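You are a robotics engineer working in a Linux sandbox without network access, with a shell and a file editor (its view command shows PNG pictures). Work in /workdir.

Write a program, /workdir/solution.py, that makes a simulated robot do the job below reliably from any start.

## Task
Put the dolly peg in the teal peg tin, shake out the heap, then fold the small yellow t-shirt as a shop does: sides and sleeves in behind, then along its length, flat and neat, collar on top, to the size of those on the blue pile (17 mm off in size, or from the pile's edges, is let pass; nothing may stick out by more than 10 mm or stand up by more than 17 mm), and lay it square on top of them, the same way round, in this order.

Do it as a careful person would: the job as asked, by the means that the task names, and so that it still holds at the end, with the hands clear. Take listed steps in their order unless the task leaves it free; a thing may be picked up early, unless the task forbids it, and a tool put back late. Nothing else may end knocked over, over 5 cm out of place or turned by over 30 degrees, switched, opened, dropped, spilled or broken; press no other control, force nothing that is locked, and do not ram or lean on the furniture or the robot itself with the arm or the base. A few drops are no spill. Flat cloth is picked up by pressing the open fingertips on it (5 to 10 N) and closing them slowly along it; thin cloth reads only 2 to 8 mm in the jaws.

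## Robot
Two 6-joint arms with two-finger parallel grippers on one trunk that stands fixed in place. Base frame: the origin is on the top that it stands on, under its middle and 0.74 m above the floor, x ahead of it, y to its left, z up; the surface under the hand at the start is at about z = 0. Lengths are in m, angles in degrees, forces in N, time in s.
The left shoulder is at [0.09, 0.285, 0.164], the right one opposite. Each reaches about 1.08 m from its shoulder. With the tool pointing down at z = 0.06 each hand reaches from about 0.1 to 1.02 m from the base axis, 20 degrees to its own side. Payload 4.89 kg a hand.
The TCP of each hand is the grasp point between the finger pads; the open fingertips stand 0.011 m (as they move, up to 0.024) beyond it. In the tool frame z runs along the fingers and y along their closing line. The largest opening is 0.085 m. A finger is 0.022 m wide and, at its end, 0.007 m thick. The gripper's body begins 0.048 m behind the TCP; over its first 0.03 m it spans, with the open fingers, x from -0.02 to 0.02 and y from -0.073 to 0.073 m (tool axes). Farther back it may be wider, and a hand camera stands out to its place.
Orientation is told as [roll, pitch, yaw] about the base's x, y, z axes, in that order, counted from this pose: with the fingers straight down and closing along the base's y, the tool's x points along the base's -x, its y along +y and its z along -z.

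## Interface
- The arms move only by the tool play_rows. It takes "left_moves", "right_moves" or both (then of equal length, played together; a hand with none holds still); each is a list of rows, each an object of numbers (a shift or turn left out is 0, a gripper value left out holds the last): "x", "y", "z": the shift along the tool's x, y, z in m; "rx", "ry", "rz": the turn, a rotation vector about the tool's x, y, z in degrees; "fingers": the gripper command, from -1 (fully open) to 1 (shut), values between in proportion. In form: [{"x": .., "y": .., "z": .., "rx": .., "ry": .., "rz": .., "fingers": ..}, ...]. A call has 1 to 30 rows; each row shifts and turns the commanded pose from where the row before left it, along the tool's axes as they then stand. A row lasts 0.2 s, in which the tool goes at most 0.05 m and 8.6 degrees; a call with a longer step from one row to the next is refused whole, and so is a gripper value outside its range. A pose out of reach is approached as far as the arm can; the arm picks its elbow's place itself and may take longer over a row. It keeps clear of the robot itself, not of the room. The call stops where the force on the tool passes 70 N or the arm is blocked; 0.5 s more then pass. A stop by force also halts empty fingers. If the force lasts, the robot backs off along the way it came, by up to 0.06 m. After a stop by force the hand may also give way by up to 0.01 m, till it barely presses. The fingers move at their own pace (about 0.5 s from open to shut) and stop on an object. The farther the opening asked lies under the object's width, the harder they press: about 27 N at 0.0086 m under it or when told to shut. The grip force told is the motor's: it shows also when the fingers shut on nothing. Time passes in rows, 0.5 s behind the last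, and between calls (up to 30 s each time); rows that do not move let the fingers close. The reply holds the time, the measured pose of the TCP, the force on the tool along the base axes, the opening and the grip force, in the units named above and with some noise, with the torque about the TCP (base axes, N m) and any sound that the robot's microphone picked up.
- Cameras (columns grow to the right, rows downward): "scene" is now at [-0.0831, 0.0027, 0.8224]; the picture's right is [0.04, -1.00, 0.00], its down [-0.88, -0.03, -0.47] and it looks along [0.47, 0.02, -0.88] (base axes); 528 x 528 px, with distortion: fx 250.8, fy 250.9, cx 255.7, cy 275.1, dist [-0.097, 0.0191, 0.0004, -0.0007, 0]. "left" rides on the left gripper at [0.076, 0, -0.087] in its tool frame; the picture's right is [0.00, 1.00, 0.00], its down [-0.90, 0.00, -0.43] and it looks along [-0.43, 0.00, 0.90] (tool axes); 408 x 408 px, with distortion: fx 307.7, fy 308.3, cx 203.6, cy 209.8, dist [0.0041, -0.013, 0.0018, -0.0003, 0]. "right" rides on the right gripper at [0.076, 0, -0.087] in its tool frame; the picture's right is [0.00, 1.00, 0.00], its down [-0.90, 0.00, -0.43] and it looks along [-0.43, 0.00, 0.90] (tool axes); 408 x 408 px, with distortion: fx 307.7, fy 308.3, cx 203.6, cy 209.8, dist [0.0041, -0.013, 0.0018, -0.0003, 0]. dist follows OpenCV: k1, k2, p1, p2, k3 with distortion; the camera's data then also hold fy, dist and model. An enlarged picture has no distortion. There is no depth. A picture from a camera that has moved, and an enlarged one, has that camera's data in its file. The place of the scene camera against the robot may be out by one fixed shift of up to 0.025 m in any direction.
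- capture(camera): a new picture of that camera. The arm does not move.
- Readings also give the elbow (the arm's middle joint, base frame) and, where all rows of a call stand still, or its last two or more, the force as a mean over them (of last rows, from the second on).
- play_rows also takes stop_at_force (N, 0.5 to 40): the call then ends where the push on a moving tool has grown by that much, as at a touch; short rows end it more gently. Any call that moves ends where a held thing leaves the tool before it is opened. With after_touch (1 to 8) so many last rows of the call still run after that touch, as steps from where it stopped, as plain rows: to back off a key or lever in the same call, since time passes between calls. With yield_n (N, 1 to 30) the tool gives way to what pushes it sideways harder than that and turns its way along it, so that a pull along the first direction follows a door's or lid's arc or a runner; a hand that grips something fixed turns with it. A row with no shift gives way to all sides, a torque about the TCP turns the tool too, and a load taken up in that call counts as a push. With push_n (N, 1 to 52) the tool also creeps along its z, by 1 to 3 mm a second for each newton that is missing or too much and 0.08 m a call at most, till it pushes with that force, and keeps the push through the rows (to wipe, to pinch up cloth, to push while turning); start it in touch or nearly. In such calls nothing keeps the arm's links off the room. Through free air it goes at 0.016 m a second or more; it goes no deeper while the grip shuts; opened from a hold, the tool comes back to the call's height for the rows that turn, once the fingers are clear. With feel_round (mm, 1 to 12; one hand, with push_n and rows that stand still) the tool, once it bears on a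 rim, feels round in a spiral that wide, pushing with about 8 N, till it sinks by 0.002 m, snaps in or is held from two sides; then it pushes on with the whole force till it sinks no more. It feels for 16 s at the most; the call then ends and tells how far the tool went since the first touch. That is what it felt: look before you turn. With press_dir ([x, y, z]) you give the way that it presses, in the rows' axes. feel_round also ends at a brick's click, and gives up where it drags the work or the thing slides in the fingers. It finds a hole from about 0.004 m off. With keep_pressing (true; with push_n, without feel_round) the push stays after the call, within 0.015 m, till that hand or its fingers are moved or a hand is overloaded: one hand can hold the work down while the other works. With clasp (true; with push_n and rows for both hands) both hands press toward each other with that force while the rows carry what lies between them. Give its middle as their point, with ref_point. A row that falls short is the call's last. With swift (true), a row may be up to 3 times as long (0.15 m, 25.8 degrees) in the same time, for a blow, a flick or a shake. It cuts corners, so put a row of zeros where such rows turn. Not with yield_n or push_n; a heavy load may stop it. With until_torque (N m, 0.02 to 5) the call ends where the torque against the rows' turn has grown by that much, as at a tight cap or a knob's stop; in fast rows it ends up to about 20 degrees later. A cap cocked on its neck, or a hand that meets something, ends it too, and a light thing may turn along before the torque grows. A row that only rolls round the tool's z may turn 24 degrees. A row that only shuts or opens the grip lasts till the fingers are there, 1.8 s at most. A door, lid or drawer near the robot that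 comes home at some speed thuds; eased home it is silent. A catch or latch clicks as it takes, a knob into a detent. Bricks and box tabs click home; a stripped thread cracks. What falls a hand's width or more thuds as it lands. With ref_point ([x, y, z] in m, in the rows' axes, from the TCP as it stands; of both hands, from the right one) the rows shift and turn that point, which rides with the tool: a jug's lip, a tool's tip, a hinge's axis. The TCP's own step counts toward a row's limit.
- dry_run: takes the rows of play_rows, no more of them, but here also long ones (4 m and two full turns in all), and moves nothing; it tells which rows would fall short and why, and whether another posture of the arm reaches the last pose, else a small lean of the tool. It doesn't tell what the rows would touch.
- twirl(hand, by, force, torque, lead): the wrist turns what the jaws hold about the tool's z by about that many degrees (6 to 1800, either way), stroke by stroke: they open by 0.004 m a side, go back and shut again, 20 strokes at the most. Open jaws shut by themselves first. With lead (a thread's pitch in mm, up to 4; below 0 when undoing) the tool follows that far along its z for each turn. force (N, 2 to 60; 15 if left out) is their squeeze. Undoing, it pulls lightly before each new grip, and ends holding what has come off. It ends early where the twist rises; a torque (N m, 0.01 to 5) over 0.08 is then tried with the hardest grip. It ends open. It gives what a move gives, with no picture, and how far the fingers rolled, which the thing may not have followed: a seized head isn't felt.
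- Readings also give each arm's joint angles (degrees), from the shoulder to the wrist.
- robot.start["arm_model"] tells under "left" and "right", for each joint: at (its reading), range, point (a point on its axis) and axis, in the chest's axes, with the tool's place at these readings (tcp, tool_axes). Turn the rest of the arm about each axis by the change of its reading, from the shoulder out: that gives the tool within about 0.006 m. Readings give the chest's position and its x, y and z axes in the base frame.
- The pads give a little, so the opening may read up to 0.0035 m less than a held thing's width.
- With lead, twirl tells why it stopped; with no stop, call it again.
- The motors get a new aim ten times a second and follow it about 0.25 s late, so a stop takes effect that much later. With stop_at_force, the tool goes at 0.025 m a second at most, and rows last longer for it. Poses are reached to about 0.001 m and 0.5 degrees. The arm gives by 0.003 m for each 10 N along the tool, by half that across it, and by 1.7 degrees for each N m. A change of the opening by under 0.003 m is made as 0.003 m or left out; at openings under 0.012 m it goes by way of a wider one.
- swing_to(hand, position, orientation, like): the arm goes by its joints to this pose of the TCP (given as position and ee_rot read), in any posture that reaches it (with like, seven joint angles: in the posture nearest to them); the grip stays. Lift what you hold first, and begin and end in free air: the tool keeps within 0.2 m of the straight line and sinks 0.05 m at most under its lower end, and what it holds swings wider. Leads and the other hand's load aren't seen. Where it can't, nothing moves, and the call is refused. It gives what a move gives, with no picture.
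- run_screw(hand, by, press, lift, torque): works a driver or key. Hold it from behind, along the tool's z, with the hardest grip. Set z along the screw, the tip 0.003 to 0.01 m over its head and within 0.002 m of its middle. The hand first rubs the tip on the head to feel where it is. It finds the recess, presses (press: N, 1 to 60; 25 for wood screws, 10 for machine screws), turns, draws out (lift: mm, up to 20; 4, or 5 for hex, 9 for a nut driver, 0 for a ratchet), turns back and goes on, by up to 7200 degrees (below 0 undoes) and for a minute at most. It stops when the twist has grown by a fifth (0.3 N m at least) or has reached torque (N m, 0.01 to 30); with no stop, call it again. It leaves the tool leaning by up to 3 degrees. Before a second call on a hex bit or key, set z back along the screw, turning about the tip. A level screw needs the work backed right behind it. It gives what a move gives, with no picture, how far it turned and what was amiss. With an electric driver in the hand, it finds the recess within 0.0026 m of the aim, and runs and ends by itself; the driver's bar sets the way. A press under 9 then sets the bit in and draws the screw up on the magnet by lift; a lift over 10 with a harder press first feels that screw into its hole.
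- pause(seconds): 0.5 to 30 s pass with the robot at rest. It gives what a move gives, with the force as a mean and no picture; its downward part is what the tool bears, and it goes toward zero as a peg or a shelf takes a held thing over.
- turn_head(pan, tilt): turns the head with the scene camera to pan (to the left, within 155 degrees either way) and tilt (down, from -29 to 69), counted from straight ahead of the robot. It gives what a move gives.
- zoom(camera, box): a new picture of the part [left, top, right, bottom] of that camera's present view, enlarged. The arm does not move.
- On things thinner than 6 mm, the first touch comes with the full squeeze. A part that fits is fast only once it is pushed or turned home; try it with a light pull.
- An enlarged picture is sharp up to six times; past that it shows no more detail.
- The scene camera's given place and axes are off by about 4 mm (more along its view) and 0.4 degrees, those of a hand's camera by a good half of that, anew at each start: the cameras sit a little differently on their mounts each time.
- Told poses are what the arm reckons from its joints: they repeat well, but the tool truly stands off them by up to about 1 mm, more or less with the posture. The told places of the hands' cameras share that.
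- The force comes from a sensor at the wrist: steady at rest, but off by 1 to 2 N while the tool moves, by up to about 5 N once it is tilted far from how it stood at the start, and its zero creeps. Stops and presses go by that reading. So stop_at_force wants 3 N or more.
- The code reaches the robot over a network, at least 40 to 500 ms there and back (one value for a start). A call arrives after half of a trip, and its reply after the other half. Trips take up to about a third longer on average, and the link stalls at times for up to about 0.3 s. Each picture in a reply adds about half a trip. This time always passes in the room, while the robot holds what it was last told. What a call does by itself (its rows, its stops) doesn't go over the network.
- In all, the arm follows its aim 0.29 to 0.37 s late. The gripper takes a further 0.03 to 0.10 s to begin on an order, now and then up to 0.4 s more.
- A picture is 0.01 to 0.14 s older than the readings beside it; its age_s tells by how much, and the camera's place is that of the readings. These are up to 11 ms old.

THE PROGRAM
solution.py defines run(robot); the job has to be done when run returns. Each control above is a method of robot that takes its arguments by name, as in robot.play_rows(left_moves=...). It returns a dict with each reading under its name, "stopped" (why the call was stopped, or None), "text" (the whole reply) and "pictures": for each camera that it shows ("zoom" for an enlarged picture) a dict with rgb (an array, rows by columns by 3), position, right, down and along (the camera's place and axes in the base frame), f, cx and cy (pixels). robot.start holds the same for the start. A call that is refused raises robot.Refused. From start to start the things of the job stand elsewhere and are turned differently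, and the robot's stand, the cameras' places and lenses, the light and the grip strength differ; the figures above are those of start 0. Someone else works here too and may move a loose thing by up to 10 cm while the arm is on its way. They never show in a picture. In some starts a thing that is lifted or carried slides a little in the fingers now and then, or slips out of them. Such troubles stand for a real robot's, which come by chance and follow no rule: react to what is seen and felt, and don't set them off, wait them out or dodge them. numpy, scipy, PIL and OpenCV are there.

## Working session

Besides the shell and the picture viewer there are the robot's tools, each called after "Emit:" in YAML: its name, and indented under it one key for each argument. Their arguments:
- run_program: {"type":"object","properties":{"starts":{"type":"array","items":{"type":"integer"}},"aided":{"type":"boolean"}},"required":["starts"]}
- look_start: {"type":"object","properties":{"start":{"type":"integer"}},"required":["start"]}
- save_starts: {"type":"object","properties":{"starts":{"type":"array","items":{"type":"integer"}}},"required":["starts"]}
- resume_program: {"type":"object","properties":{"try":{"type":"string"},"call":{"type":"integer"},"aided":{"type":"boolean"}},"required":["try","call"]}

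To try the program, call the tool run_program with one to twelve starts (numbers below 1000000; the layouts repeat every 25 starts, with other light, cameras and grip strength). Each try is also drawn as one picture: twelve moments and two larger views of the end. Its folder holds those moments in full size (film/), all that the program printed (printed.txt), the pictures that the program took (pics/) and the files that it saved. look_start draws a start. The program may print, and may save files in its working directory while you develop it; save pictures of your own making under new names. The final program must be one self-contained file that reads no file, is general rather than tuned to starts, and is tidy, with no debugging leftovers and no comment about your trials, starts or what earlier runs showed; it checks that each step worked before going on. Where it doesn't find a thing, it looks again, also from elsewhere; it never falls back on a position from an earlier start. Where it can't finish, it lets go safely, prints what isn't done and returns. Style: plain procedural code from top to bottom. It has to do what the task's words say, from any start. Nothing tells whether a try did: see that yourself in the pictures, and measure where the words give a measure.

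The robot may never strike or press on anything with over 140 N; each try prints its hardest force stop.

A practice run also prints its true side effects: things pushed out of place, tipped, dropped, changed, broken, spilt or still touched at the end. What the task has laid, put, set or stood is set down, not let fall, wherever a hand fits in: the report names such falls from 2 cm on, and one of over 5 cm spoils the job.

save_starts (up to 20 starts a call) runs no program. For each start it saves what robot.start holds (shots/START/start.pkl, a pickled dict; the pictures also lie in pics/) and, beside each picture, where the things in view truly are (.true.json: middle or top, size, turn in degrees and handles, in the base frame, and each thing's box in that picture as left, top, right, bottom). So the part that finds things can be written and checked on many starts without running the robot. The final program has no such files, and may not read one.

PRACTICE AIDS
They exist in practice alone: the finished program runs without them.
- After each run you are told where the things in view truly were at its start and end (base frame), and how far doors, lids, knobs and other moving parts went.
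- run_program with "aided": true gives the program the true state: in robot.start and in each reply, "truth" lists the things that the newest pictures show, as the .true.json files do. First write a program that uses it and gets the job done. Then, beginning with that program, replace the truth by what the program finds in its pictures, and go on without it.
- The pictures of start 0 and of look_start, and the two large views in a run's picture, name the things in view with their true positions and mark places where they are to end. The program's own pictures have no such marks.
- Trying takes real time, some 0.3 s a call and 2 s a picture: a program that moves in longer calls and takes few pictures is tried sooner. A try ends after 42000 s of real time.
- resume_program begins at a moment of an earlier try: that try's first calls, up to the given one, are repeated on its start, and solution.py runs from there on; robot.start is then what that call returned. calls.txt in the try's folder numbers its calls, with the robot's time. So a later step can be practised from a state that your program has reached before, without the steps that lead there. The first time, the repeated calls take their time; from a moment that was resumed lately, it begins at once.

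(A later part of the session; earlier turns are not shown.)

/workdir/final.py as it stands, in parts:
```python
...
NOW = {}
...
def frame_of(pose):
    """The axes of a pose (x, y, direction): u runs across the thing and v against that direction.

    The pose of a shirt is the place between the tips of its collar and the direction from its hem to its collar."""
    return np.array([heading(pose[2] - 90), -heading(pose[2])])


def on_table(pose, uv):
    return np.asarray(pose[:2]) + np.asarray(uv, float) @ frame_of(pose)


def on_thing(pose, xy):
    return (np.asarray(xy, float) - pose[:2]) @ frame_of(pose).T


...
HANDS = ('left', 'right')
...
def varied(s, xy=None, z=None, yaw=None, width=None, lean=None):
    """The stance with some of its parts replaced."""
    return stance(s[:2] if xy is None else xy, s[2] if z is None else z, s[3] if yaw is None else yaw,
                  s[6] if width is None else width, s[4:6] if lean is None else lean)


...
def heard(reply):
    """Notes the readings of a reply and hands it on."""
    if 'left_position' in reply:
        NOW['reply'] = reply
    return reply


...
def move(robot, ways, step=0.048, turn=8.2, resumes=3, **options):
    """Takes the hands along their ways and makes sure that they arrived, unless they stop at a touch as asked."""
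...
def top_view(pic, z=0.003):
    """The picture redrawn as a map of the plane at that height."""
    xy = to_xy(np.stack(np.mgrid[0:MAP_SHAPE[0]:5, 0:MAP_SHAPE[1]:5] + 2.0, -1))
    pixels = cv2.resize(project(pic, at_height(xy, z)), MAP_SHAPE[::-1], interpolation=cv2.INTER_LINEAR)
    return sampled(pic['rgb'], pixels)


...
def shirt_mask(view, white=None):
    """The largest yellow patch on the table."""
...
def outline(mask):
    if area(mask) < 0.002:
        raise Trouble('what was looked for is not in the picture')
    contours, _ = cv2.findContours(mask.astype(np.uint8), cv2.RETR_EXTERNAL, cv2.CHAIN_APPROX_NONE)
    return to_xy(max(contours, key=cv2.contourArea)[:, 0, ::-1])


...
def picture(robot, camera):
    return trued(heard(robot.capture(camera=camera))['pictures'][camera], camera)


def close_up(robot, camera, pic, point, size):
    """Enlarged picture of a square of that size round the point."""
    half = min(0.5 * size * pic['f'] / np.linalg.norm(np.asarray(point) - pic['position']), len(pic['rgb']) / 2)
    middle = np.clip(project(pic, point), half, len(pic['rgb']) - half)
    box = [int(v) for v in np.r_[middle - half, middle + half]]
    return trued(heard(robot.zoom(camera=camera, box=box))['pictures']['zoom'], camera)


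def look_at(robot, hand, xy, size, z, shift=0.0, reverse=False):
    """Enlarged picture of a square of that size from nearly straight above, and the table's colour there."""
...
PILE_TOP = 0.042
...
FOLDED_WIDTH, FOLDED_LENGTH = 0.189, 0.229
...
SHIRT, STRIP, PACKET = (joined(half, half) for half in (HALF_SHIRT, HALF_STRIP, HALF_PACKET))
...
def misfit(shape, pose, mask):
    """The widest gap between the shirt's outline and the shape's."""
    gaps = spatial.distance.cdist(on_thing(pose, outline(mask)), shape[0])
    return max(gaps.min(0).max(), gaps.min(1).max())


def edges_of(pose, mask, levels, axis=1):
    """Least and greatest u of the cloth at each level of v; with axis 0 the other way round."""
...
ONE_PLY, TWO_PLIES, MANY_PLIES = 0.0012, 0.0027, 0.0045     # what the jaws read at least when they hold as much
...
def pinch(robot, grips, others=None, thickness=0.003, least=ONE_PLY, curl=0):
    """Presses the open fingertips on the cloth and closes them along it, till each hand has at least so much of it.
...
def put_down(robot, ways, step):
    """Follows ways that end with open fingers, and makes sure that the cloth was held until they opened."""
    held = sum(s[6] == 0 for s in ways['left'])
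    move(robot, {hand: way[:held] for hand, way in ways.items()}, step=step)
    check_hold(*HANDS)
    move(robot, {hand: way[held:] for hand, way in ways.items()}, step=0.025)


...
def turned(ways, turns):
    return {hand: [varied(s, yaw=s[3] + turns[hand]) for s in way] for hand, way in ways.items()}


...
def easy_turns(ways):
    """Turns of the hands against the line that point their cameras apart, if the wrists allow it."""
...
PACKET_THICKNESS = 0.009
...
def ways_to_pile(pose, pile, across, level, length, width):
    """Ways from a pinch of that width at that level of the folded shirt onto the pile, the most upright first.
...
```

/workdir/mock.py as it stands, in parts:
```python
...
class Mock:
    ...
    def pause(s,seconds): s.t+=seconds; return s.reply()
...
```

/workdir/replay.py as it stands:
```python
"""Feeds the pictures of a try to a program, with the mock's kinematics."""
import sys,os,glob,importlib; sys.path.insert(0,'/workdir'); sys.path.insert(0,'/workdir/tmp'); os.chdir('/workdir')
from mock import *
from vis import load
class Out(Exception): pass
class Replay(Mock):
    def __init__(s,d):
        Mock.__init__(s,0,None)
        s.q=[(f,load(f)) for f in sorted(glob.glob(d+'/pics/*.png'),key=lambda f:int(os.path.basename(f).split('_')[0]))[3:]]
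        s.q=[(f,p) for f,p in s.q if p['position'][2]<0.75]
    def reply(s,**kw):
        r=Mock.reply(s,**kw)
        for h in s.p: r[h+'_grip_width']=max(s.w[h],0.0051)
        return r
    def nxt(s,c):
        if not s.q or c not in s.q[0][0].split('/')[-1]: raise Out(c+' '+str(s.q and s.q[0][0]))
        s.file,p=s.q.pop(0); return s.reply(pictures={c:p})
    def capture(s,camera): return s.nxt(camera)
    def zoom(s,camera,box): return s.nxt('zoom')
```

```bash
cd /workdir && sed -n 960,1390p final.py
```

```text
    """The taut line between the hands: its middle, height and direction to the left hand, and how the hands lean.

    They lean together by the lean, and apart by the splay. A route is a list of bars."""
    return np.array([middle[0], middle[1], z, line, lean[0], lean[1], splay], float)


def end_of(b, hand, span):
    """The stance of a hand at its end of a bar of that length."""
    pitch, roll = SIDE[hand] * b[6] - b[4:6] @ heading(b[3]), b[4:6] @ heading(b[3] + 90)
    xy, z = b[:2] + SIDE[hand] * span / 2 * heading(b[3]), b[2] + 0.011 * np.sin(np.radians(abs(pitch)))
    return leaning(xy, z, b[3], pitch, roll, 0)


def turned(ways, turns):
    return {hand: [varied(s, yaw=s[3] + turns[hand]) for s in way] for hand, way in ways.items()}


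def ways_along(route, span, turns=None):
    return turned({hand: [end_of(b, hand, span) for b in route] for hand in HANDS}, turns or dict.fromkeys(HANDS, 0))


def easy_turns(ways):
    """Turns of the hands against the line that point their cameras apart, if the wrists allow it."""
    turns = {'left': 180, 'right': 0}
    for hand, way in turned(ways, turns).items():
        rolls = np.unwrap([wrist_roll(hand, s) for s in way], period=360)
        turns[hand] += 180 * (np.abs(rolls).max() > 160)
    return turns


def all_in_reach(robot, ways, width=0.04, still=EVENLY):
    """Whether the hands can pinch at the start of their ways and follow them, clear of the other things."""
    ways = {hand: over(hand, poised(varied(way[0], width=width), still, 0)) + way for hand, way in ways.items()}
    return all(clearance(s) > -0.009 for way in ways.values() for s in way[2:]) and in_reach(robot, ways)


def line_between(spots):
    """Middle, direction and length of the line between the spots of the two hands."""
    gap = spots['left'] - spots['right']
    return (spots['left'] + spots['right']) / 2, (bearing(gap) + 90) % 360 - 90, np.linalg.norm(gap)


def left_first(a, b):
    """Whether the first of two spots is the one for the left hand."""
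    outward = sum(unit((a + b) / 2 - ARM_BASE[hand]) for hand in HANDS)
    return wrapped(bearing(a - b) - bearing(outward)) > 0


def shared_out(pair, to_left):
    return dict(zip(HANDS, pair if to_left else pair[::-1]))


def places(points, angles, ample, handled, beside=()):
    """For each direction of the collar the pose in which the cloth's points have most room, the best first.

    More room than is ample does not count. The handled points are kept within the reach of both arms;
    the points beside the cloth are where fingers will go."""
    middles = np.stack(np.mgrid[0.36:0.62:0.005, -0.2:0.18:0.005], -1).reshape(-1, 2)
    found = []
    for rank, angle in enumerate(angles):
        necks, frame = middles + LENGTH / 2 * heading(angle), frame_of((0, 0, angle))
        clear = value_at(NOW['room'], necks[:, None] + points @ frame).min((1, 2))
        for point in beside:
            clear = np.minimum(clear, value_at(NOW['room'], necks + point @ frame)[:, 0])
        reach = np.linalg.norm(np.abs(necks[:, None] + handled @ frame) - ARM_BASE['right'], axis=2).max(1)
        scores = (np.minimum(clear, ample) - 0.05 * np.linalg.norm(middles - MIDDLE, axis=1) - 0.002 * rank
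                  - 0.3 * np.maximum(reach - 0.785, 0))
        if clear[np.argmax(scores)] > -0.01:
            found.append((scores.max(), np.r_[necks[np.argmax(scores)], angle]))
    return [pose for _, pose in sorted(found, key=lambda f: -f[0])]


def plan_trail(robot, spots, layings, depth, longest, leans):
    """The first of the layings that the arms can do, with the routes up and down and the turns of the hands.

    A laying is the shirt's pose to be, the middle of the line between the hands at the end and the way that it goes."""
    middle, line, _ = line_between(spots)
    for target, end, onward in layings:
        angles = np.linspace(line, target[2], 2 + int(abs(line - target[2]) // 35))[1:]
        rise = [bar(middle, 0.0, line), bar(middle, 0.06, line), bar((middle + MIDDLE) / 2, 0.65 * depth, line)]
        rise += [bar(MIDDLE, depth + 0.01, angle) for angle in angles]
        for lean in leans:
            path = ((depth + 0.02, depth, 25), (depth - 0.08, depth - 0.11, 25),
                    (0.015, 0.028, lean), (0, 0.028, lean), (0, 0.012, lean))
            fall = [bar(end - back * onward, z, target[2], -by * onward) for back, z, by in path]
            turns = easy_turns(ways_along(rise + fall, longest))
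            ways = ways_along(rise[:1] + rise[2:] + fall[:2] + fall[-1:], longest + 0.01, turns)
            if all_in_reach(robot, {hand: stroked(way, onward, 0.055) for hand, way in ways.items()}):
                return target, onward, rise, fall, turns
    raise Trouble('the hands cannot reach all the way with the shirt')


def trail_out(robot, spots, layings, depth, longest=None, leans=(25, 8), holding=None):
    """Pinches the shirt at two spots, lifts it by the line between them and trails it out; gives the pose aimed at.

    It hangs so deep. Where a longest span is given it is drawn taut first. A hand may be holding its spot already."""
    span = line_between(spots)[2]
    target, onward, rise, fall, turns = plan_trail(robot, spots, layings, depth, longest or span, leans)
    width, least = (0.04, ONE_PLY) if longest else (0.046, TWO_PLIES)
    grips = {hand: (varied(way[0], width=width), EVENLY)
             for hand, way in ways_along(rise, span, turns).items() if hand not in (holding or {})}
    pinch(robot, grips, holding, least=least)
    move(robot, ways_along(rise[1:], span, turns))
    check_hold(*HANDS)
    if longest:
        move(robot, ways_along(rise[-1:], longest + 0.04, turns), step=0.005, stop_at_force=3)
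        span = np.linalg.norm((standing('left') - standing('right'))[:2]) - 0.01
    else:
        span += 0.004
    put_down(robot, {hand: stroked(way, onward, 0.045) for hand, way in ways_along(fall, span, turns).items()}, 0.045)
    return target


def fold_over(robot, edges, goals, inward, width, gap, thickness, landing, least, curl=0):
    """Takes two places on the cloth's edge from outside and carries them over to their goals.

    The fingers open so wide, and the outer ones begin a gap beyond the edge.
    The thickness is the cloth's there, the landing its height at the goals."""
    to_left = left_first(*edges)
    hand_side = np.sign(wrapped(bearing(edges[0] - edges[1]) - bearing(inward))) * (1 if to_left else -1)
    line, tilt = bearing(inward) + 90 * hand_side, np.degrees(thickness / width)
    splays = (0, 10, 18) if np.linalg.norm(edges[0] - edges[1]) > 0.2 else (6, 12, 18, 26)
    for splay, heel in sorted(itertools.product(splays, (0, 8, -8, 16, -16)), key=lambda c: c[0] + abs(c[1])):
        ways = {}
        for hand, (edge, goal) in shared_out(list(zip(edges, goals)), to_left).items():
            start, end = edge + (width - gap) * inward, goal - (width - gap) * inward
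            radius = np.linalg.norm(end - start) / 2
            arc = ((0, 0, tilt), (0.05, 0.25 * radius + 0.008, tilt), (0.5, 0.85 * radius + landing / 2, 0),
                   (0.9, 0.25 * radius + landing + 0.006, -25), (1, landing + 0.008, -25))
            route = [bar(start + part * (end - start), z, line, lean * inward + heel * heading(line), splay)
                     for part, z, lean in arc]
            ways[hand] = stroked([end_of(b, hand, 0) for b in route], inward)
        ways = turned(ways, easy_turns(ways))
        if all_in_reach(robot, ways, width + 0.016, inward):
            break
    else:
        raise Trouble('the hands cannot reach all the way through the fold')
    grips = {hand: (varied(way[0], width=width), inward) for hand, way in ways.items()}
    pinch(robot, grips, thickness=thickness, least=least, curl=curl)
    put_down(robot, {hand: way[1:] for hand, way in ways.items()}, 0.03)


# ---------------------------------------------------------------- opening the shirt

TIME_FOR_TRIES = 1250       # no new beginning is made with the shirt after so many seconds
SPREAD = rim(np.array([(-0.03, -0.04), (0.27, 0.09), (0.27, 0.34), (-0.03, 0.47)]))     # a shirt laid out by two ends


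def shake_out(robot):
    """Takes the top of the heap, shakes it out and trails it over the free part of the table."""
    spot = find_heap(robot)
    hand = 'left' if spot[1] > -0.05 else 'right'
    if hand == 'left':
        hover, lift, rise, fall = 0.08, 0.26, (0.5, 0.14), (0.52, -0.3)
    else:       # on this side it may lie on the pile
        hover, lift, rise, fall = 0.1, 0.4, (0.53, -0.3), (0.52, 0.14)
    travel(robot, {hand: stance(spot, hover, 0, 0.04)}, 0.14)
    for z in (0.07, 0.052, 0.034, 0):
        move(robot, {hand: [stance(spot, z, 0, 0.04)]}, stop_at_force=3)
        if NOW['reply']['stopped'] or not z:
            pinch(robot, {hand: (varied(standing(hand), width=0.04), EVENLY)})
        else:
            move(robot, {hand: [stance(spot, z, 0, 0)]})
        if holds(hand):
            break
    high, end = stance(rise, 0.47, 0, 0), stance(fall, 0.012, 0, 0)
    move(robot, {hand: [stance(spot + 0.04 * unit(MIDDLE - spot), lift, 0, 0), high]})
    bobs = [varied(high, z=high[2] + bob) for bob in (-0.08, -0.08, 0.01, 0.01, -0.08, -0.08, 0, 0)]
    move(robot, {hand: bobs}, step=0.14, swift=True)
    check_hold(hand)
    move(robot, {hand: [end, varied(end, width=0.05)]})


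def hang_out(robot, spot, direction):
    """Lets the shirt hang from one spot in the right hand and trails it across the table; gives the hand's stance."""
    grip = stance(spot, 0, easy_yaw('right', spot, direction), 0.04)
    pinch(robot, {'right': (grip, EVENLY)})
    high, held = stance((0.47, 0.09), 0.53, 90, 0, (12, 15)), stance((0.55, -0.53), 0.05, 90, 0)
    half_up = varied(grip, (grip[:2] + high[:2]) / 2, 0.22, width=0)
    move(robot, {'right': [half_up, high, varied(high, (0.515, 0.03), 0.5), held]})
    check_hold('right')
    return held


def spread(robot, mask, corner, hang_first):
    """Lays the shirt out between a corner and the end farthest from it; tells whether it was hung out first."""
    far = farthest(corners_of(mask), [corner])
    pair, holding = (spot_within(mask, far), spot_within(mask, corner)), None
    if np.linalg.norm(far - corner) > 0.43 and not hang_first:
        spots = shared_out(pair, left_first(*pair))
    else:
        held = hang_out(robot, pair[1], bearing(pair[1] - corner))
        holding = {'right': held}
        _, mask = survey(robot, holding)
        spots = {'left': spot_within(mask, farthest(outline(mask), [held[:2]])), 'right': held[:2]}
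    targets = places(SPREAD[0][::6], (148, 142, 154, 135), 0.02, np.array([(0.15, LENGTH / 2)]))
    layings = [(t, on_table(t, (0, LENGTH / 2)), -frame_of(t)[0]) for t in targets]
    trail_out(robot, spots, layings, depth=0.29, longest=0.49, leans=(5,), holding=holding)
    return holding is not None


def lay_open(robot, pose, mask, side, flip):
    """Lifts the shirt by the shoulder and the hem's corner of one side and trails it out, turned over if asked."""
    edge = outline(mask)
    top = edge[np.argmin(np.linalg.norm(edge - on_table(pose, SHOULDER * [side, 1]), axis=1))]
    spots = {'left': top + 0.018 * frame_of(pose)[1], 'right': spot_within(mask, hem_corner(pose, mask, side))}
    held = -side if flip else side
    points = SHIRT[0][held * SHIRT[0][:, 0] < 0.18][::6]
    targets = places(points, (110, 100, 120, 90, 130, 80), 0.04, np.array([(0, LENGTH / 2)]))
    layings = [(t, on_table(t, (held * 0.128, 0.235)), held * frame_of(t)[0]) for t in targets]
    trail_out(robot, spots, layings, depth=0.385, longest=0.38)


def open_up(robot, heaped):
    """Works on the shirt till it lies open and flat, front up; gives its pose, its mask and a side that lies free."""
    opened, setbacks, hung = 0, 0, True
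    while NOW['reply']['time_s'] < TIME_FOR_TRIES:
        try:
            if heaped or setbacks > 1:
                shake_out(robot)
            released = [standing(hand)[:2] for hand in HANDS]
            pic, mask = survey(robot)
            heaped = area(mask) < 0.02
            if heaped:
                continue
            if 'left' not in NOW['mount']:
                true_camera(robot, pic, mask)
            pose, good, score = fitted(SHIRT, mask)
            side = 0 if setbacks == 1 else side_to_take(pose, good, score, mask)
            if side:
                front = front_shows(robot, pic, pose)
                flat = area(mask) > 0.115 and min(parts(good, side).values()) > max(0.8 - 0.12 * opened, 0.3)
                if opened and front and flat:
                    return *examine(robot, SHIRT, pose, 0.004), side
                lay_open(robot, pose, mask, side, flip=not front)
                opened += 1
            else:
                hung = spread(robot, mask, farthest(corners_of(mask), released), hang_first=not hung)
            setbacks = 0
        except (Trouble, robot.Refused) as trouble:
            print('Opening the shirt: %s.' % trouble)
            let_go(robot)
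            setbacks += 1
    raise Trouble('the shirt does not come to lie open')


# ---------------------------------------------------------------- folding the shirt

# Where fingers will go beside the shirt for the later folds, as (u, v).
FINGER_ROOM = np.array([(-0.15, 0.026), (-0.15, 0.066), (-0.145, 0.125), (-0.15, 0.39), (-0.15, 0.435), (0.29, 0.105),
                        (0.29, 0.135), (0.19, 0.41), (0.095, -0.03), (-0.095, -0.03), (0.09, 0.46), (-0.09, 0.46)])
HEM_GOAL = 0.052            # from the collar's tips to where the hem is laid


def fold_first_side(robot, pose, mask, side):
    """Lifts the open shirt, front up, along one fold, so that this side drops behind, and trails it out front down."""
    half = FOLDED_WIDTH / 2 - 0.0025
    corner = on_thing(pose, hem_corner(pose, mask, side))
    spots = {'left': on_table(pose, (side * half, 0.046)),
             'right': on_table(pose, corner - [side * (HALF_BODY - half + 0.007), 0.015])}
    targets = places(FOLDED_ONCE[-side][0][::6], (125, 135, 115, 145, 105, 155), 0.025,
                     handled=STRIP[0][::6], beside=FINGER_ROOM * [side, 1])
    layings = [(t, on_table(t, (-side * (half - 0.02), 0.229)), -side * frame_of(t)[0]) for t in targets]
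    return trail_out(robot, spots, layings, depth=0.335)


def fold_second_side(robot, pose, mask, side):
    """Folds the open side over by its sleeve and its hem's corner, to the pile's width from the first fold."""
    levels = np.arange(0.05, 0.41, 0.02)
    first = np.polyfit(levels, edges_of(pose, mask, levels)[:, int(side < 0)], 1)
    uv = on_thing(pose, outline(mask))
    hem = on_thing(pose, hem_corner(pose, mask, side))[1] - 0.016
    spots = np.array([uv[np.argmax(side * uv[:, 0])], (edges_of(pose, mask, [hem])[0, int(side > 0)], hem)])
    creases = np.polyval(first, spots[:, 1]) + side * (FOLDED_WIDTH - np.array([0.009, 0.02]))
    goals = np.c_[2 * creases - spots[:, 0] + side * 0.004, spots[:, 1]]
    fold_over(robot, on_table(pose, spots), on_table(pose, goals), -side * frame_of(pose)[0],
              width=0.028, gap=0.004, thickness=0.003, landing=0.006, least=ONE_PLY)


def fold_hem_up(robot, pose, mask):
    """Folds the strip along its length: the hem goes to just below the shoulders."""
    across = edges_of(pose, mask, [LENGTH - 0.03])[0] + [0.02, -0.02]
    middle = edges_of(pose, mask, [0.05, 0.07, 0.09]).mean()
    spots = np.c_[across, edges_of(pose, mask, across, 0)[:, 1]]
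    goals = np.c_[across - across.mean() + middle, [HEM_GOAL, HEM_GOAL]]
    fold_over(robot, on_table(pose, spots), on_table(pose, goals), -frame_of(pose)[1],
              width=0.044, gap=0.005, thickness=0.005, landing=0.01, least=TWO_PLIES, curl=12)


def fold_up(robot, pose, mask, side):
    """Folds both sides in and then the length, and makes sure of each fold before the next."""
    pose, mask = examine(robot, FOLDED_ONCE[-side], fold_first_side(robot, pose, mask, side), 0.004)
    widths = np.ptp(edges_of(pose, mask, np.arange(0.26, 0.41, 0.02)), axis=1)
    if np.abs(widths - 0.245).max() > 0.024 or misfit(FOLDED_ONCE[-side], pose, mask) > 0.045:
        raise Trouble('the first side does not lie flat')
    fold_second_side(robot, pose, mask, side)
    pose, mask = examine(robot, STRIP, pose, 0.008)
    if misfit(STRIP, pose, mask) > 0.03:
        raise Trouble('the second side does not lie flat')
    fold_hem_up(robot, pose, mask)
    pose, mask = examine(robot, PACKET, pose, 0.014)
    if misfit(PACKET, pose, mask) > 0.025:
        raise Trouble('the length is not folded neatly')
    return pose, mask


# ---------------------------------------------------------------- laying it on the pile

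OFF_AT_MOST, OUT_AT_MOST, UP_AT_MOST = 0.017, 0.01, 0.017
DOUBT = 0.002               # of what the cameras measure
PACKET_THICKNESS = 0.009

# The hands' path down to the pile: how far back from its end and how high, their lean, and the share of their heel.
DESCENT = [(0.17, 0.2, 32, 1)] * 3 + [(0.18, 0.166, 35, 1), (0.128, 0.152, 40, 0.8), (0.08, 0.126, 44, 0.4),
                                     (0.045, 0.095, 48, 0), (0.016, 0.06, 48, 0), (0, 0.024, 48, 0)]


def ways_to_pile(pose, pile, across, level, length, width):
    """Ways from a pinch of that width at that level of the folded shirt onto the pile, the most upright first.

    The fold is dragged a little all the way down, so that neither layer is left slack; then the shoulders are
    stroked out. While they are far back the hands heel over, which turns the right arm's shoulder from the cloth."""
    line, last_line, tilt = pose[2] % 360 - 90, pile[2] + 90, np.degrees(PACKET_THICKNESS / width)
    span, end = np.ptp(across), level - 0.011 + (0.234 - length) / 2
    carry = [(on_table(pose, (across.mean(), v)), z, line, lean, 0)
             for v, z, lean in ((level, 0, tilt), (level + 0.01, 0.04, tilt), (length - 0.02, 0.19, 0))]
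    carry += [(MIDDLE - [0.05, 0.04], 0.26, (line + last_line) / 2, 0, 0), (pile[:2], 0.26, last_line, -10, 0.6)]
    stroke = [(0, 0.024, 48, 0)] * 2 + [(-0.02, 0.021, 36, 0), (-width - 0.004, 0.014, 20, 0),
                                       (-width - 0.014, 0.07, 20, 0)]
    options = []
    for heel, splay, most in itertools.product((0, 10, 18, 26, 34), (6, 12, 18), (0.18, 0.165, 0.15)):
        down = [(on_table(pile, (-0.0001 * part * heel, end + min(back, most))), PILE_TOP + z, last_line, -lean, part)
                for back, z, lean, part in DESCENT + stroke]
        route = [bar(xy, z, angle, lean * heading(angle - 90) - part * heel * heading(angle), splay)
                 for xy, z, angle, lean, part in carry + down]
        ways = ways_along(route, span + 0.004)
        for hand, way in ways.items():
            way[-len(stroke):] = [varied(end_of(b, hand, span + more), width=0.024)
                                  for b, more in zip(route[-len(stroke):], (0.004, 0.004, 0.006, 0.012, 0.012))]
        corner = on_table(pile, (FOLDED_WIDTH / 2, end + most))
        shoulder_gap = (corner - ARM_BASE['right']) @ heading(arm_heading('right', ways['right'][8]))
        options.append((heel + splay + 1000 * (max(0.078 - shoulder_gap, 0) - 1.5 * most), ways))
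    return [ways for _, ways in sorted(options, key=lambda option: option[0])]


def lay_on_pile(robot, pose, mask, pile):
    """Lifts the folded shirt by its shoulders and its hem together and trails it onto the pile, front up."""
    across = edges_of(pose, mask, [0.05, 0.07]).mean(0) + [0.02, -0.02]
    top = edges_of(pose, mask, across, 0)[:, 0].mean()
    length = edges_of(pose, mask, across * 0.7, 0)[:, 1].mean()
    width, inward = np.clip(0.066 + 1.7 * (length - top - 0.225), 0.062, 0.08), frame_of(pose)[1]
    for ways in ways_to_pile(pose, pile, across, top - 0.006 + width, length, width):
        ways = turned(ways, easy_turns(ways))
        stations = {hand: [way[k] for k in (0, 2, 3, 4, 5, 8, 9, 10, 13, 18)] for hand, way in ways.items()}
        if all_in_reach(robot, stations, width + 0.016, inward):
            break
    else:
        raise Trouble('the hands cannot reach all the way to the pile')
    grips = {hand: (varied(way[0], width=width), inward) for hand, way in ways.items()}
    pinch(robot, grips, thickness=PACKET_THICKNESS, least=MANY_PLIES)
    move(robot, {hand: way[1:5] for hand, way in ways.items()}, step=0.04)
    check_hold(*HANDS)
    put_down(robot, {hand: way[5:] for hand, way in ways.items()}, 0.03)


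def pat(robot, middle, spots):
    """Presses the cloth on the pile down at the spots, or as near as the hand gets; it leans away from the robot."""
    travel(robot, {'right': leaning(middle, 0.1, 45, 24, 0, 0.026)})
    for spot in spots:
        for part, (yaw, pitch) in itertools.product((1, 0.85), ((45, 20), (30, 28), (60, 28), (45, 36))):
            down = leaning(middle + part * (spot - middle), PILE_TOP + 0.009 + 0.0002 * pitch, yaw, pitch, 0, 0.026)
            up = varied(down, z=0.1)
            if in_reach(robot, {'right': [up, down, up]}):
                move(robot, {'right': [up, up] + [down] * 4 + [up]}, step=0.03)
                break


def finish(robot, pile):
    """Pats the shirt on the pile flat and makes sure that it lies as asked; gives its measures in words."""
    edges, highest, spots = inspect_pile(robot, pile)
    for enough in (0.008, 0.012, 0.014):
        if spots and highest > enough:
            pat(robot, on_table(pile, (0, FOLDED_LENGTH / 2)), spots)
            edges, highest, spots = inspect_pile(robot, pile)
    sizes = edges[:2] + edges[2:]
    measures = ("it is %+.0f mm off in width and %+.0f mm in length, its edges lie %+.0f to %+.0f mm outside the "
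                "pile's and it stands up by %.0f mm" % tuple(1000 * np.r_[sizes, edges.min(), edges.max(), highest]))
    off = max(np.abs(sizes).max(), -edges.min())
    if off + DOUBT > OFF_AT_MOST or edges.max() > OUT_AT_MOST or highest + DOUBT > UP_AT_MOST:
        raise Trouble(measures)
    return measures


# ---------------------------------------------------------------- the job

def fold_onto_pile(robot):
    """Opens the shirt, folds it and lays it on the pile; where a step goes wrong, it is opened and folded anew."""
    heaped = True
    while NOW['reply']['time_s'] < TIME_FOR_TRIES:
        try:
            pose, mask, side = open_up(robot, heaped)
            heaped = False
            pose, mask = fold_up(robot, pose, mask, side)
            heaped = True
            pile = find_pile(robot)
            lay_on_pile(robot, pose, mask, pile)
            return finish(robot, pile)
        except (Trouble, robot.Refused) as trouble:
            print('Folding the shirt: %s.' % trouble)
            let_go(robot)
    raise Trouble('there is no time for another try')


def run(robot):
    NOW.update(reply=robot.start, aim={}, mount={}, room=None)
    undone = 'the peg is not put away and the shirt is not folded'
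    try:
        put_peg_away(robot)
        undone = 'the shirt does not lie folded on the pile as asked'
        measures = fold_onto_pile(robot)
        print('Done. The peg is in its tin and the shirt on the pile: %s.' % measures)
    except (Trouble, robot.Refused) as trouble:
        print('Not done: %s (%s).' % (undone, trouble))
        let_go(robot)
    try:
        travel(robot, {hand: stance((0.5, 0.22 * SIDE[hand]), 0.3, 0, OPEN) for hand in HANDS}, 0.14)
    except Trouble as trouble:
        print('The hands are not back at rest: %s.' % trouble)
```

```bash
cd /workdir && ls runs/047_start107 | head -20 && sed -n 125,145p runs/047_start107/calls.txt | cut -c1-600 && cat tmp/args107.txt | cut -c1-600 && nproc && cat tmp/lays.py
```

```text
calls.txt
film
film.png
pics
printed.txt
solution.py
125 359.0 s zoom
126 362.3 s play_rows
127 362.6 s capture
128 368.7 s play_rows
129 369.1 s capture
130 369.5 s zoom
131 375.6 s play_rows
132 375.9 s capture
133 376.3 s zoom
134 377.0 s dry_run
135 382.1 s play_rows
136 389.6 s play_rows
137 390.7 s play_rows
138 392.2 s play_rows
139 395.9 s play_rows
140 397.1 s play_rows
141 401.2 s play_rows
142 406.6 s play_rows
143 409.5 s play_rows
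144 413.6 s play_rows
145 413.8 s capture
ARGS [[0.3150198072613209, 0.18696151371072672, 129.77508900322383], [0.33541535513383314, -0.20102917551399135, 3.759163628121115], [-0.07211309966410646, 0.07062802223831527], 0.06933717849524595, 0.23340109324284147, 0.06827334989869663] {'left': [[0.9999872496994281, 0.0009926071753396648, -0.004951279589083547], [-0.0009802511975649938, 0.9999964012565444, 0.002497314868011381], [0.0049537406233556, -0.002492429528749513, 0.9999846240062298]], 'right': [[0.9999978844074386, 0.00035148650361331563, -0.002026730836723224], [-0.0003353469213175458, 0.9999682767468552, 0.007958205976659518], 
2
import sys; sys.path.insert(0,'/workdir')
from replay import *
import re
d=sys.argv[1]
import importlib.util
sp=importlib.util.spec_from_file_location('S',d+'/solution.py'); S=importlib.util.module_from_spec(sp); sp.loader.exec_module(S)
calls=[l.split() for l in open(d+'/calls.txt')]
names=[c[3] for c in calls]
pic_calls=[i for i,n in enumerate(names) if n in ('capture','zoom')]
M=Replay(d); total=len(M.q); assert total==len(pic_calls),(total,len(pic_calls))
first=[i for i,(f,p) in enumerate(M.q) if 'left' in f][0]; M.q=M.q[first:]
S.put_peg_away=lambda r:None
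state={'last':None,'k':0}
def dry(**kw):
    i=pic_calls[total-len(M.q)-1]
    if state['last']!=i: state.update(last=i,k=0)
    idx=[j for j in range(i+1,pic_calls[total-len(M.q)] if M.q else len(names)) if names[j]=='dry_run']
    j=idx[min(state['k'],len(idx)-1)]; state['k']+=1
    return dict(text='every row is in reach' if names[j+1]!='dry_run' else 'no')
M.dry_run=dry
def now(): return float(calls[pic_calls[total-len(M.q)-1]][1])
out=[]
def hook(name,f):
    g=getattr(S,name)
    def h(*a,**k):
        r=g(*a,**k); f(r,a,k); return r
    setattr(S,name,h)
for n in ('shake_out','spread','lay_open','fold_first_side','pat'): hook(n,lambda r,a,k,n=n: out.append('%s@%d%s'%(n[:5],now(),'(%+d)'%a[3] if n=='fold_first_side' else '')))
def ex(r,a,k):
    if a[1] is S.PACKET or a[1] is S.STRIP: out.append('mf%d'%(1000*S.misfit(a[1],*r)))
hook('examine',ex)
L={}
hook('ways_to_pile',lambda r,a,k:L.update(a=a))
g=S.put_down
def pd(robot,ways,step):
    if len(ways['left'])==14:
        pose,pile,across,level,length,width=L['a']; F=S.frame_of(pile)
        l,r=ways['left'][3],ways['right'][3]
        ul,ur=l[4:6]@F[0],r[4:6]@F[0]
        back=S.on_thing(pile,r[:2])[1]-S.on_thing(pile,ways['right'][8][:2])[1]
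        out.append('\n   LAY pile %s len %d w %d heel~%.0f splay~%.0f most %d turns %d/%d dry %d'%(np.round(pile,3),length*1000,width*1000,(ul+ur)/2,(ul-ur)/2,back*1000,S.wrapped(l[3]-pile[2]-90),S.wrapped(r[3]-pile[2]-90),state['k']))
    g(robot,ways,step)
S.put_down=pd
gm=S.misfit
def mf(shape,pose,mask):
    if sys._getframe(1).f_code.co_name=='inspect_pile':
        e=S.edges_of(pose,mask,[0.05,0.12,0.19])*1000; uv=S.on_thing(pose,S.outline(mask))*1000
        out.append('\n      mid %s wid %s v %d..%d mf %d'%(e.mean(1).round(),np.ptp(e,axis=1).round(),uv[:,1].min(),uv[:,1].max(),gm(shape,pose,mask)*1000))
    return gm(shape,pose,mask)
S.misfit=mf
hook('bulges',lambda r,a,k:out.append('up %d'%(r[0]*1000)))
S.TIME_FOR_TRIES=9999; S.print=lambda *a:None
try: S.run(M)
except Out as e: out.append('OUT %s'%e)
print(d[-3:],' '.join(out))
```

```bash
cd /workdir && cat tmp/args107.txt && for n in 105 106 107 108; do python3 tmp/lays.py runs/047_start$n 2>&1 | tail -8; done; ls runs/047_start107/pics | sed -n 40,75p | tr '\n' ' '
```

```text
ARGS [[0.3150198072613209, 0.18696151371072672, 129.77508900322383], [0.33541535513383314, -0.20102917551399135, 3.759163628121115], [-0.07211309966410646, 0.07062802223831527], 0.06933717849524595, 0.23340109324284147, 0.06827334989869663] {'left': [[0.9999872496994281, 0.0009926071753396648, -0.004951279589083547], [-0.0009802511975649938, 0.9999964012565444, 0.002497314868011381], [0.0049537406233556, -0.002492429528749513, 0.9999846240062298]], 'right': [[0.9999978844074386, 0.00035148650361331563, -0.002026730836723224], [-0.0003353469213175458, 0.9999682767468552, 0.007958205976659518], [0.0020294637442216054, -0.00795750948239172, 0.9999662790913243]]}
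!! 452.3 REACH right [0.845 0.102 0.311] (np.float64(0.8170848165961694), np.float64(22.188855788819254))
!! 497.3 REACH right [0.84  0.102 0.311] (np.float64(0.813125954895657), np.float64(22.32221129808635))
105 shake@28 sprea@77 sprea@127 sprea@173 sprea@224 sprea@273 lay_o@304 lay_o@341 fold_@373(+1) mf8 mf10 
   LAY pile [ 0.339 -0.227  0.966] len 234 w 67 heel~28 splay~6 most 180 turns -169/6 dry 1 
      mid [-0. 14. 25.] wid [174. 185. 180.] v 6..225 mf 44 shake@497 sprea@532 sprea@582 lay_o@610 lay_o@636 fold_@663(-1) mf11 mf9 
   LAY pile [ 0.338 -0.227  1.042] len 233 w 68 heel~28 splay~6 most 179 turns -169/6 dry 1 
      mid [1. 1. 4.] wid [179. 185. 191.] v 9..233 mf 18 up 13 pat@772 
      mid [-0.  2.  3.] wid [180. 183. 189.] v 9..234 mf 13 up 5
106 shake@29 sprea@75 sprea@102 sprea@149 lay_o@176 lay_o@236 fold_@269(+1) mf12 mf11 
   LAY pile [ 0.334 -0.204  1.305] len 231 w 62 heel~19 splay~6 most 180 turns -172/3 dry 1 
      mid [-4.  4. 10.] wid [179. 177. 176.] v 4..235 mf 31 up 18 pat@389 
      mid [-3.  5. 12.] wid [185. 183. 179.] v 1..237 mf 31 up 11 shake@421 sprea@467 lay_o@494 lay_o@520 fold_@548(+1) mf16 mf10 
   LAY pile [ 0.334 -0.204  1.205] len 231 w 62 heel~19 splay~6 most 179 turns -172/3 dry 1 
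      mid [2. 5. 9.] wid [189. 185. 182.] v 2..226 mf 16 up 11 pat@665 
      mid [2. 5. 6.] wid [192. 186. 179.] v 1..226 mf 16 up 6
!! 681.1 REACH right [0.84  0.117 0.311] (np.float64(0.820347167576175), np.float64(23.26532367840183))
!! 725.5 REACH right [0.84  0.117 0.311] (np.float64(0.820347039975745), np.float64(23.265573315671336))
107 shake@32 sprea@85 sprea@114 sprea@172 lay_o@205 lay_o@246 fold_@276(+1) mf8 mf11 
   LAY pile [ 0.335 -0.201  3.759] len 233 w 68 heel~19 splay~6 most 180 turns -172/3 dry 1 
      mid [-2.  8. 20.] wid [180. 182. 188.] v 3..223 mf 41 shake@425 sprea@476 sprea@530 sprea@585 sprea@635 sprea@684 sprea@738 sprea@792 sprea@851 sprea@899 lay_o@933 fold_@971(-1) mf13 mf8 
   LAY pile [ 0.336 -0.201  3.682] len 232 w 62 heel~19 splay~6 most 180 turns -172/3 dry 1 
      mid [-7. -7. -8.] wid [182. 179. 176.] v 8..230 mf 25 up 9 pat@1097 
      mid [-8. -8. -9.] wid [182. 182. 177.] v 8..230 mf 25 up 8
108 shake@35 sprea@88 sprea@141 sprea@194 lay_o@223 lay_o@250 fold_@281(+1) mf9 mf9 
   LAY pile [ 0.337 -0.221 -2.217] len 233 w 71 heel~28 splay~6 most 180 turns -169/6 dry 1 
      mid [-5. -7. -7.] wid [185. 185. 186.] v 4..225 mf 15 up 14 pat@407 
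      mid [-6. -7. -7.] wid [186. 185. 185.] v 4..226 mf 16 up 8
121_zoom.png 123_left.json 123_left.png 124_zoom.json 124_zoom.png 135_left.json 135_left.png 136_zoom.json 136_zoom.png 145_left.json 145_left.png 146_zoom.json 146_zoom.png 156_left.json 156_left.png 157_zoom.json 157_zoom.png 159_right.json 159_right.png 161_right.json 161_right.png 162_zoom.json 162_zoom.png 164_right.json 164_right.png 165_zoom.json 165_zoom.png 179_right.json 179_right.png 180_zoom.json 180_zoom.png 182_right.json 182_right.png 183_zoom.json 183_zoom.png 186_left.json 
```

```bash
cd /workdir && cat > tmp/xlay.py <<'EOF'

# ---- experiment
import json
ARGS = [[0.3150198072613209, 0.18696151371072672, 129.77508900322383], [0.33541535513383314, -0.20102917551399135, 3.759163628121115], [-0.07211309966410646, 0.07062802223831527], 0.06933717849524595, 0.23340109324284147, 0.06827334989869663]
MOUNT = {'left': [[0.9999872496994281, 0.0009926071753396648, -0.004951279589083547], [-0.0009802511975649938, 0.9999964012565444, 0.002497314868011381], [0.0049537406233556, -0.002492429528749513, 0.9999846240062298]], 'right': [[0.9999978844074386, 0.00035148650361331563, -0.002026730836723224], [-0.0003353469213175458, 0.9999682767468552, 0.007958205976659518], [0.0020294637442216054, -0.00795750948239172, 0.9999662790913243]]}
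_play = play
def play(robot, rows, **options):
    r = _play(robot, rows, **options)
    print('%.1f' % r['time_s'], options, r['stopped'], *['%s p%s f%s w%.1f g%.0f' % (h[0], np.round(r[h + '_position'], 4), np.round(r[h + '_ft_force'], 1), 1000 * r[h + '_grip_width'], r[h + '_finger_force']) for h in HANDS])
    if options:
        print('   TEXT', r['text'][:900].replace('\n', ' | '))
    return r

def snap(robot, point, size, cams=()):
    pic = robot.start['pictures'].get('scene') if False else NOW.get('scene')
    if pic is None:
        pic = NOW['scene'] = picture(robot, 'scene')
    close_up(robot, 'scene', pic, np.asarray(point), size)
    for c in cams:
        picture(robot, c)

def run(robot):
    NOW.update(reply=robot.start, aim={}, mount={k: np.array(v) for k, v in MOUNT.items()}, room=None)
    heard(robot.pause(seconds=0.5))
    pose, pile, across, level, length, width = [np.array(a) for a in ARGS]
    level, length, width = float(level), float(length), float(width)
    inward = frame_of(pose)[1]
    #VARIANT
    ways = ways_to_pile(pose, pile, across, level, length, width)[0]
    ways = turned(ways, easy_turns(ways))
    grips = {hand: (varied(way[0], width=width), inward) for hand, way in ways.items()}
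    pinch(robot, grips, thickness=PACKET_THICKNESS, least=MANY_PLIES)
    snap(robot, np.r_[on_table(pose, (0, 0.1)), 0.02], 0.35, HANDS)
    move(robot, {hand: way[1:3] for hand, way in ways.items()}, step=0.04)
    snap(robot, np.r_[on_table(pose, (0, 0.2)), 0.1], 0.35)
    move(robot, {hand: way[3:5] for hand, way in ways.items()}, step=0.04)
    snap(robot, np.r_[pile[:2], 0.15], 0.35)
    move(robot, {hand: way[5:9] for hand, way in ways.items()}, step=0.03)
    snap(robot, np.r_[on_table(pile, (0, 0.15)), 0.1], 0.35)
    put_down(robot, {hand: way[9:] for hand, way in ways.items()}, 0.03)
    zoom, white = look_at(robot, 'right', on_table(pile, (0, FOLDED_LENGTH / 2)), 0.34, PILE_TOP + 0.016)
    mask = shirt_mask(top_view(zoom, PILE_TOP + 0.016), white)
    e = edges_of(pile, mask, [0.05, 0.12, 0.19]) * 1000
    uv = on_thing(pile, outline(mask)) * 1000
    print('mid %s wid %s v %d..%d mf %d' % (e.mean(1).round(), np.ptp(e, axis=1).round(), uv[:, 1].min(), uv[:, 1].max(), misfit(PACKET, pile, mask) * 1000))
EOF
cat final.py tmp/xlay.py > solution.py && python3 -c "import ast;ast.parse(open('/workdir/solution.py').read())" && sed -n 118,134p runs/047_start107/calls.txt
```

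```text
118 338.0 s play_rows
119 345.5 s play_rows
120 346.8 s play_rows
121 350.9 s play_rows
122 353.4 s play_rows
123 358.3 s play_rows
124 358.6 s capture
125 359.0 s zoom
126 362.3 s play_rows
127 362.6 s capture
128 368.7 s play_rows
129 369.1 s capture
130 369.5 s zoom
131 375.6 s play_rows
132 375.9 s capture
133 376.3 s zoom
134 377.0 s dry_run
```

Emit:
resume_program:
  try: "047_start107"
  call: 133
  aided: true

```text
start 107: the program ran to its end; ended at 414 s after 19 calls; force stops 0; side effects: none; picture: runs/048_start107/film.png
truly, at the start (base frame, m): dolly peg middle [0.014, -0.091, 0.008], turned -9.0 degrees; tin top [0.021, -0.218, 0.004], turned -89.0 degrees; small yellow t-shirt middle [0.155, 0.191, 0.033], its own corners (two of the hem, then the upper outer ends) [[0.223, 0.191, 0.001], [0.164, 0.189, 0.001], [0.121, 0.29, 0.001], [0.21, 0.113, 0.001]], the middle of its top edge [0.066, 0.197, 0.008], 19% lying open; ironing basket middle [0.51, 0.43, 0.023], turned -4.0 degrees; folded blue t-shirt middle [0.222, -0.212, 0.031], turned -86.0 degrees; folded blue t-shirt middle [0.234, -0.205, 0.01], turned -88.0 degrees
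truly, at the end (base frame, m): dolly peg middle [0.023, -0.224, 0.012], turned 90.0 degrees; tin top [0.021, -0.218, 0.004], turned -89.0 degrees; small yellow t-shirt middle [0.2, -0.226, 0.06], its own corners (two of the hem, then the upper outer ends) [[0.209, -0.172, 0.049], [0.284, -0.234, 0.043], [0.217, -0.17, 0.064], [0.225, -0.254, 0.056]], the middle of its top edge [0.32, -0.194, 0.044], 26% lying open; ironing basket middle [0.51, 0.43, 0.023], turned -4.0 degrees; folded blue t-shirt middle [0.222, -0.212, 0.031], turned -86.0 degrees; folded blue t-shirt middle [0.234, -0.205, 0.01], turned -88.0 degrees; teal peg tin middle [0.021, -0.218, 0.02], turned -89.0 degrees
382.9 {} None l p[0.3922 0.2102 0.0343] f[-0.1 -0.2  0.7] w68.6 g0 r p[0.2782 0.1125 0.0341] f[ 0.1  0.1 -0.3] w68.3 g0
390.4 {'push_n': 7} None l p[0.4162 0.1815 0.0309] f[ 0.3 -0.7  7. ] w6.2 g9 r p[0.3014 0.0876 0.0308] f[2.  1.5 7.4] w7.4 g16
   TEXT time_s: 390.4 | left_position: [0.4162, 0.1815, 0.0309] | left_ee_rot: [7.9, -5.9, -141.1] | left_ft_force: [0.3, -0.7, 7.0] | left_torque: [-0.13, -0.04, 0.01] | left_grip_width: 0.0062 | left_finger_force: 9.1 | left_joint angles: [9.8, 7.6, 0.0, 137.1, 146.7, 80.4, -130.7] | left_elbow: [0.114, 0.4041, 0.585] | right_position: [0.3014, 0.0876, 0.0308] | right_ee_rot: [-7.9, -6.2, 40.6] | right_ft_force: [2.0, 1.5, 7.4] | right_torque: [-0.11, -0.12, 0.0] | right_grip_width: 0.0074 | right_finger_force: 15.7 | right_joint angles: [54.8, 24.1, 0.0, 113.6, 141.7, 99.2, 14.3] | right_elbow: [0.154, -0.2741, 0.552] | left joints allow a turn about the tool's z of: [40.0, -300.0] | right joints allow a turn about the tool's z of: [160.0, -190.0] | chest position: [0.0, -0.0001, 0.164] | chest axes: [[1.0, 0.0, 0.0002], [0.0, 1.0, 0.0001], [-0.0002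, -0.0001, 1.0]] | head pan, tilt: [11.9, 68.7]
391.7 {} None l p[0.4147 0.1844 0.0335] f[ 0.1 -1.3  1.6] w6.2 g8 r p[0.2981 0.087  0.0329] f[1.1 1.2 2.6] w7.0 g14
396.0 {} None l p[0.5086 0.0711 0.2142] f[-0.5 -0.5 -0.7] w5.9 g6 r p[ 0.3911 -0.0269  0.2136] f[ 0.3  1.1 -1.2] w6.6 g12
399.2 {} None l p[ 0.3327 -0.121   0.2845] f[ 0.4 -0.3 -0.1] w5.5 g6 r p[ 0.3432 -0.272   0.2831] f[ 0.2  0.8 -0.5] w6.6 g12
403.0 {} None l p[ 0.1047 -0.1302  0.2287] f[ 0.7 -0.6  0.6] w5.5 g6 r p[ 0.1153 -0.282   0.2287] f[1.1 1.2 1.8] w6.2 g12
406.3 {} None l p[ 0.2887 -0.1294  0.0832] f[ 0.7 -1.6  0.7] w5.9 g6 r p[ 0.2988 -0.2797  0.0822] f[0.4 0.9 1.6] w6.2 g11
408.9 {} None l p[ 0.3615 -0.1191  0.1355] f[-0.5 -0.5 -0.2] w24.2 g0 r p[ 0.3713 -0.2779  0.136 ] f[ 0.7  0.8 -0.1] w24.6 g0
412.8 {} None l p[0.4209 0.4796 0.272 ] f[-0.1 -0.6  0.3] w84.6 g0 r p[ 0.2722 -0.2086  0.3355] f[ 0.8  0.5 -0.3] w84.6 g0
mid [-0.  9. 22.] wid [180. 184. 189.] v 6..225 mf 38
```

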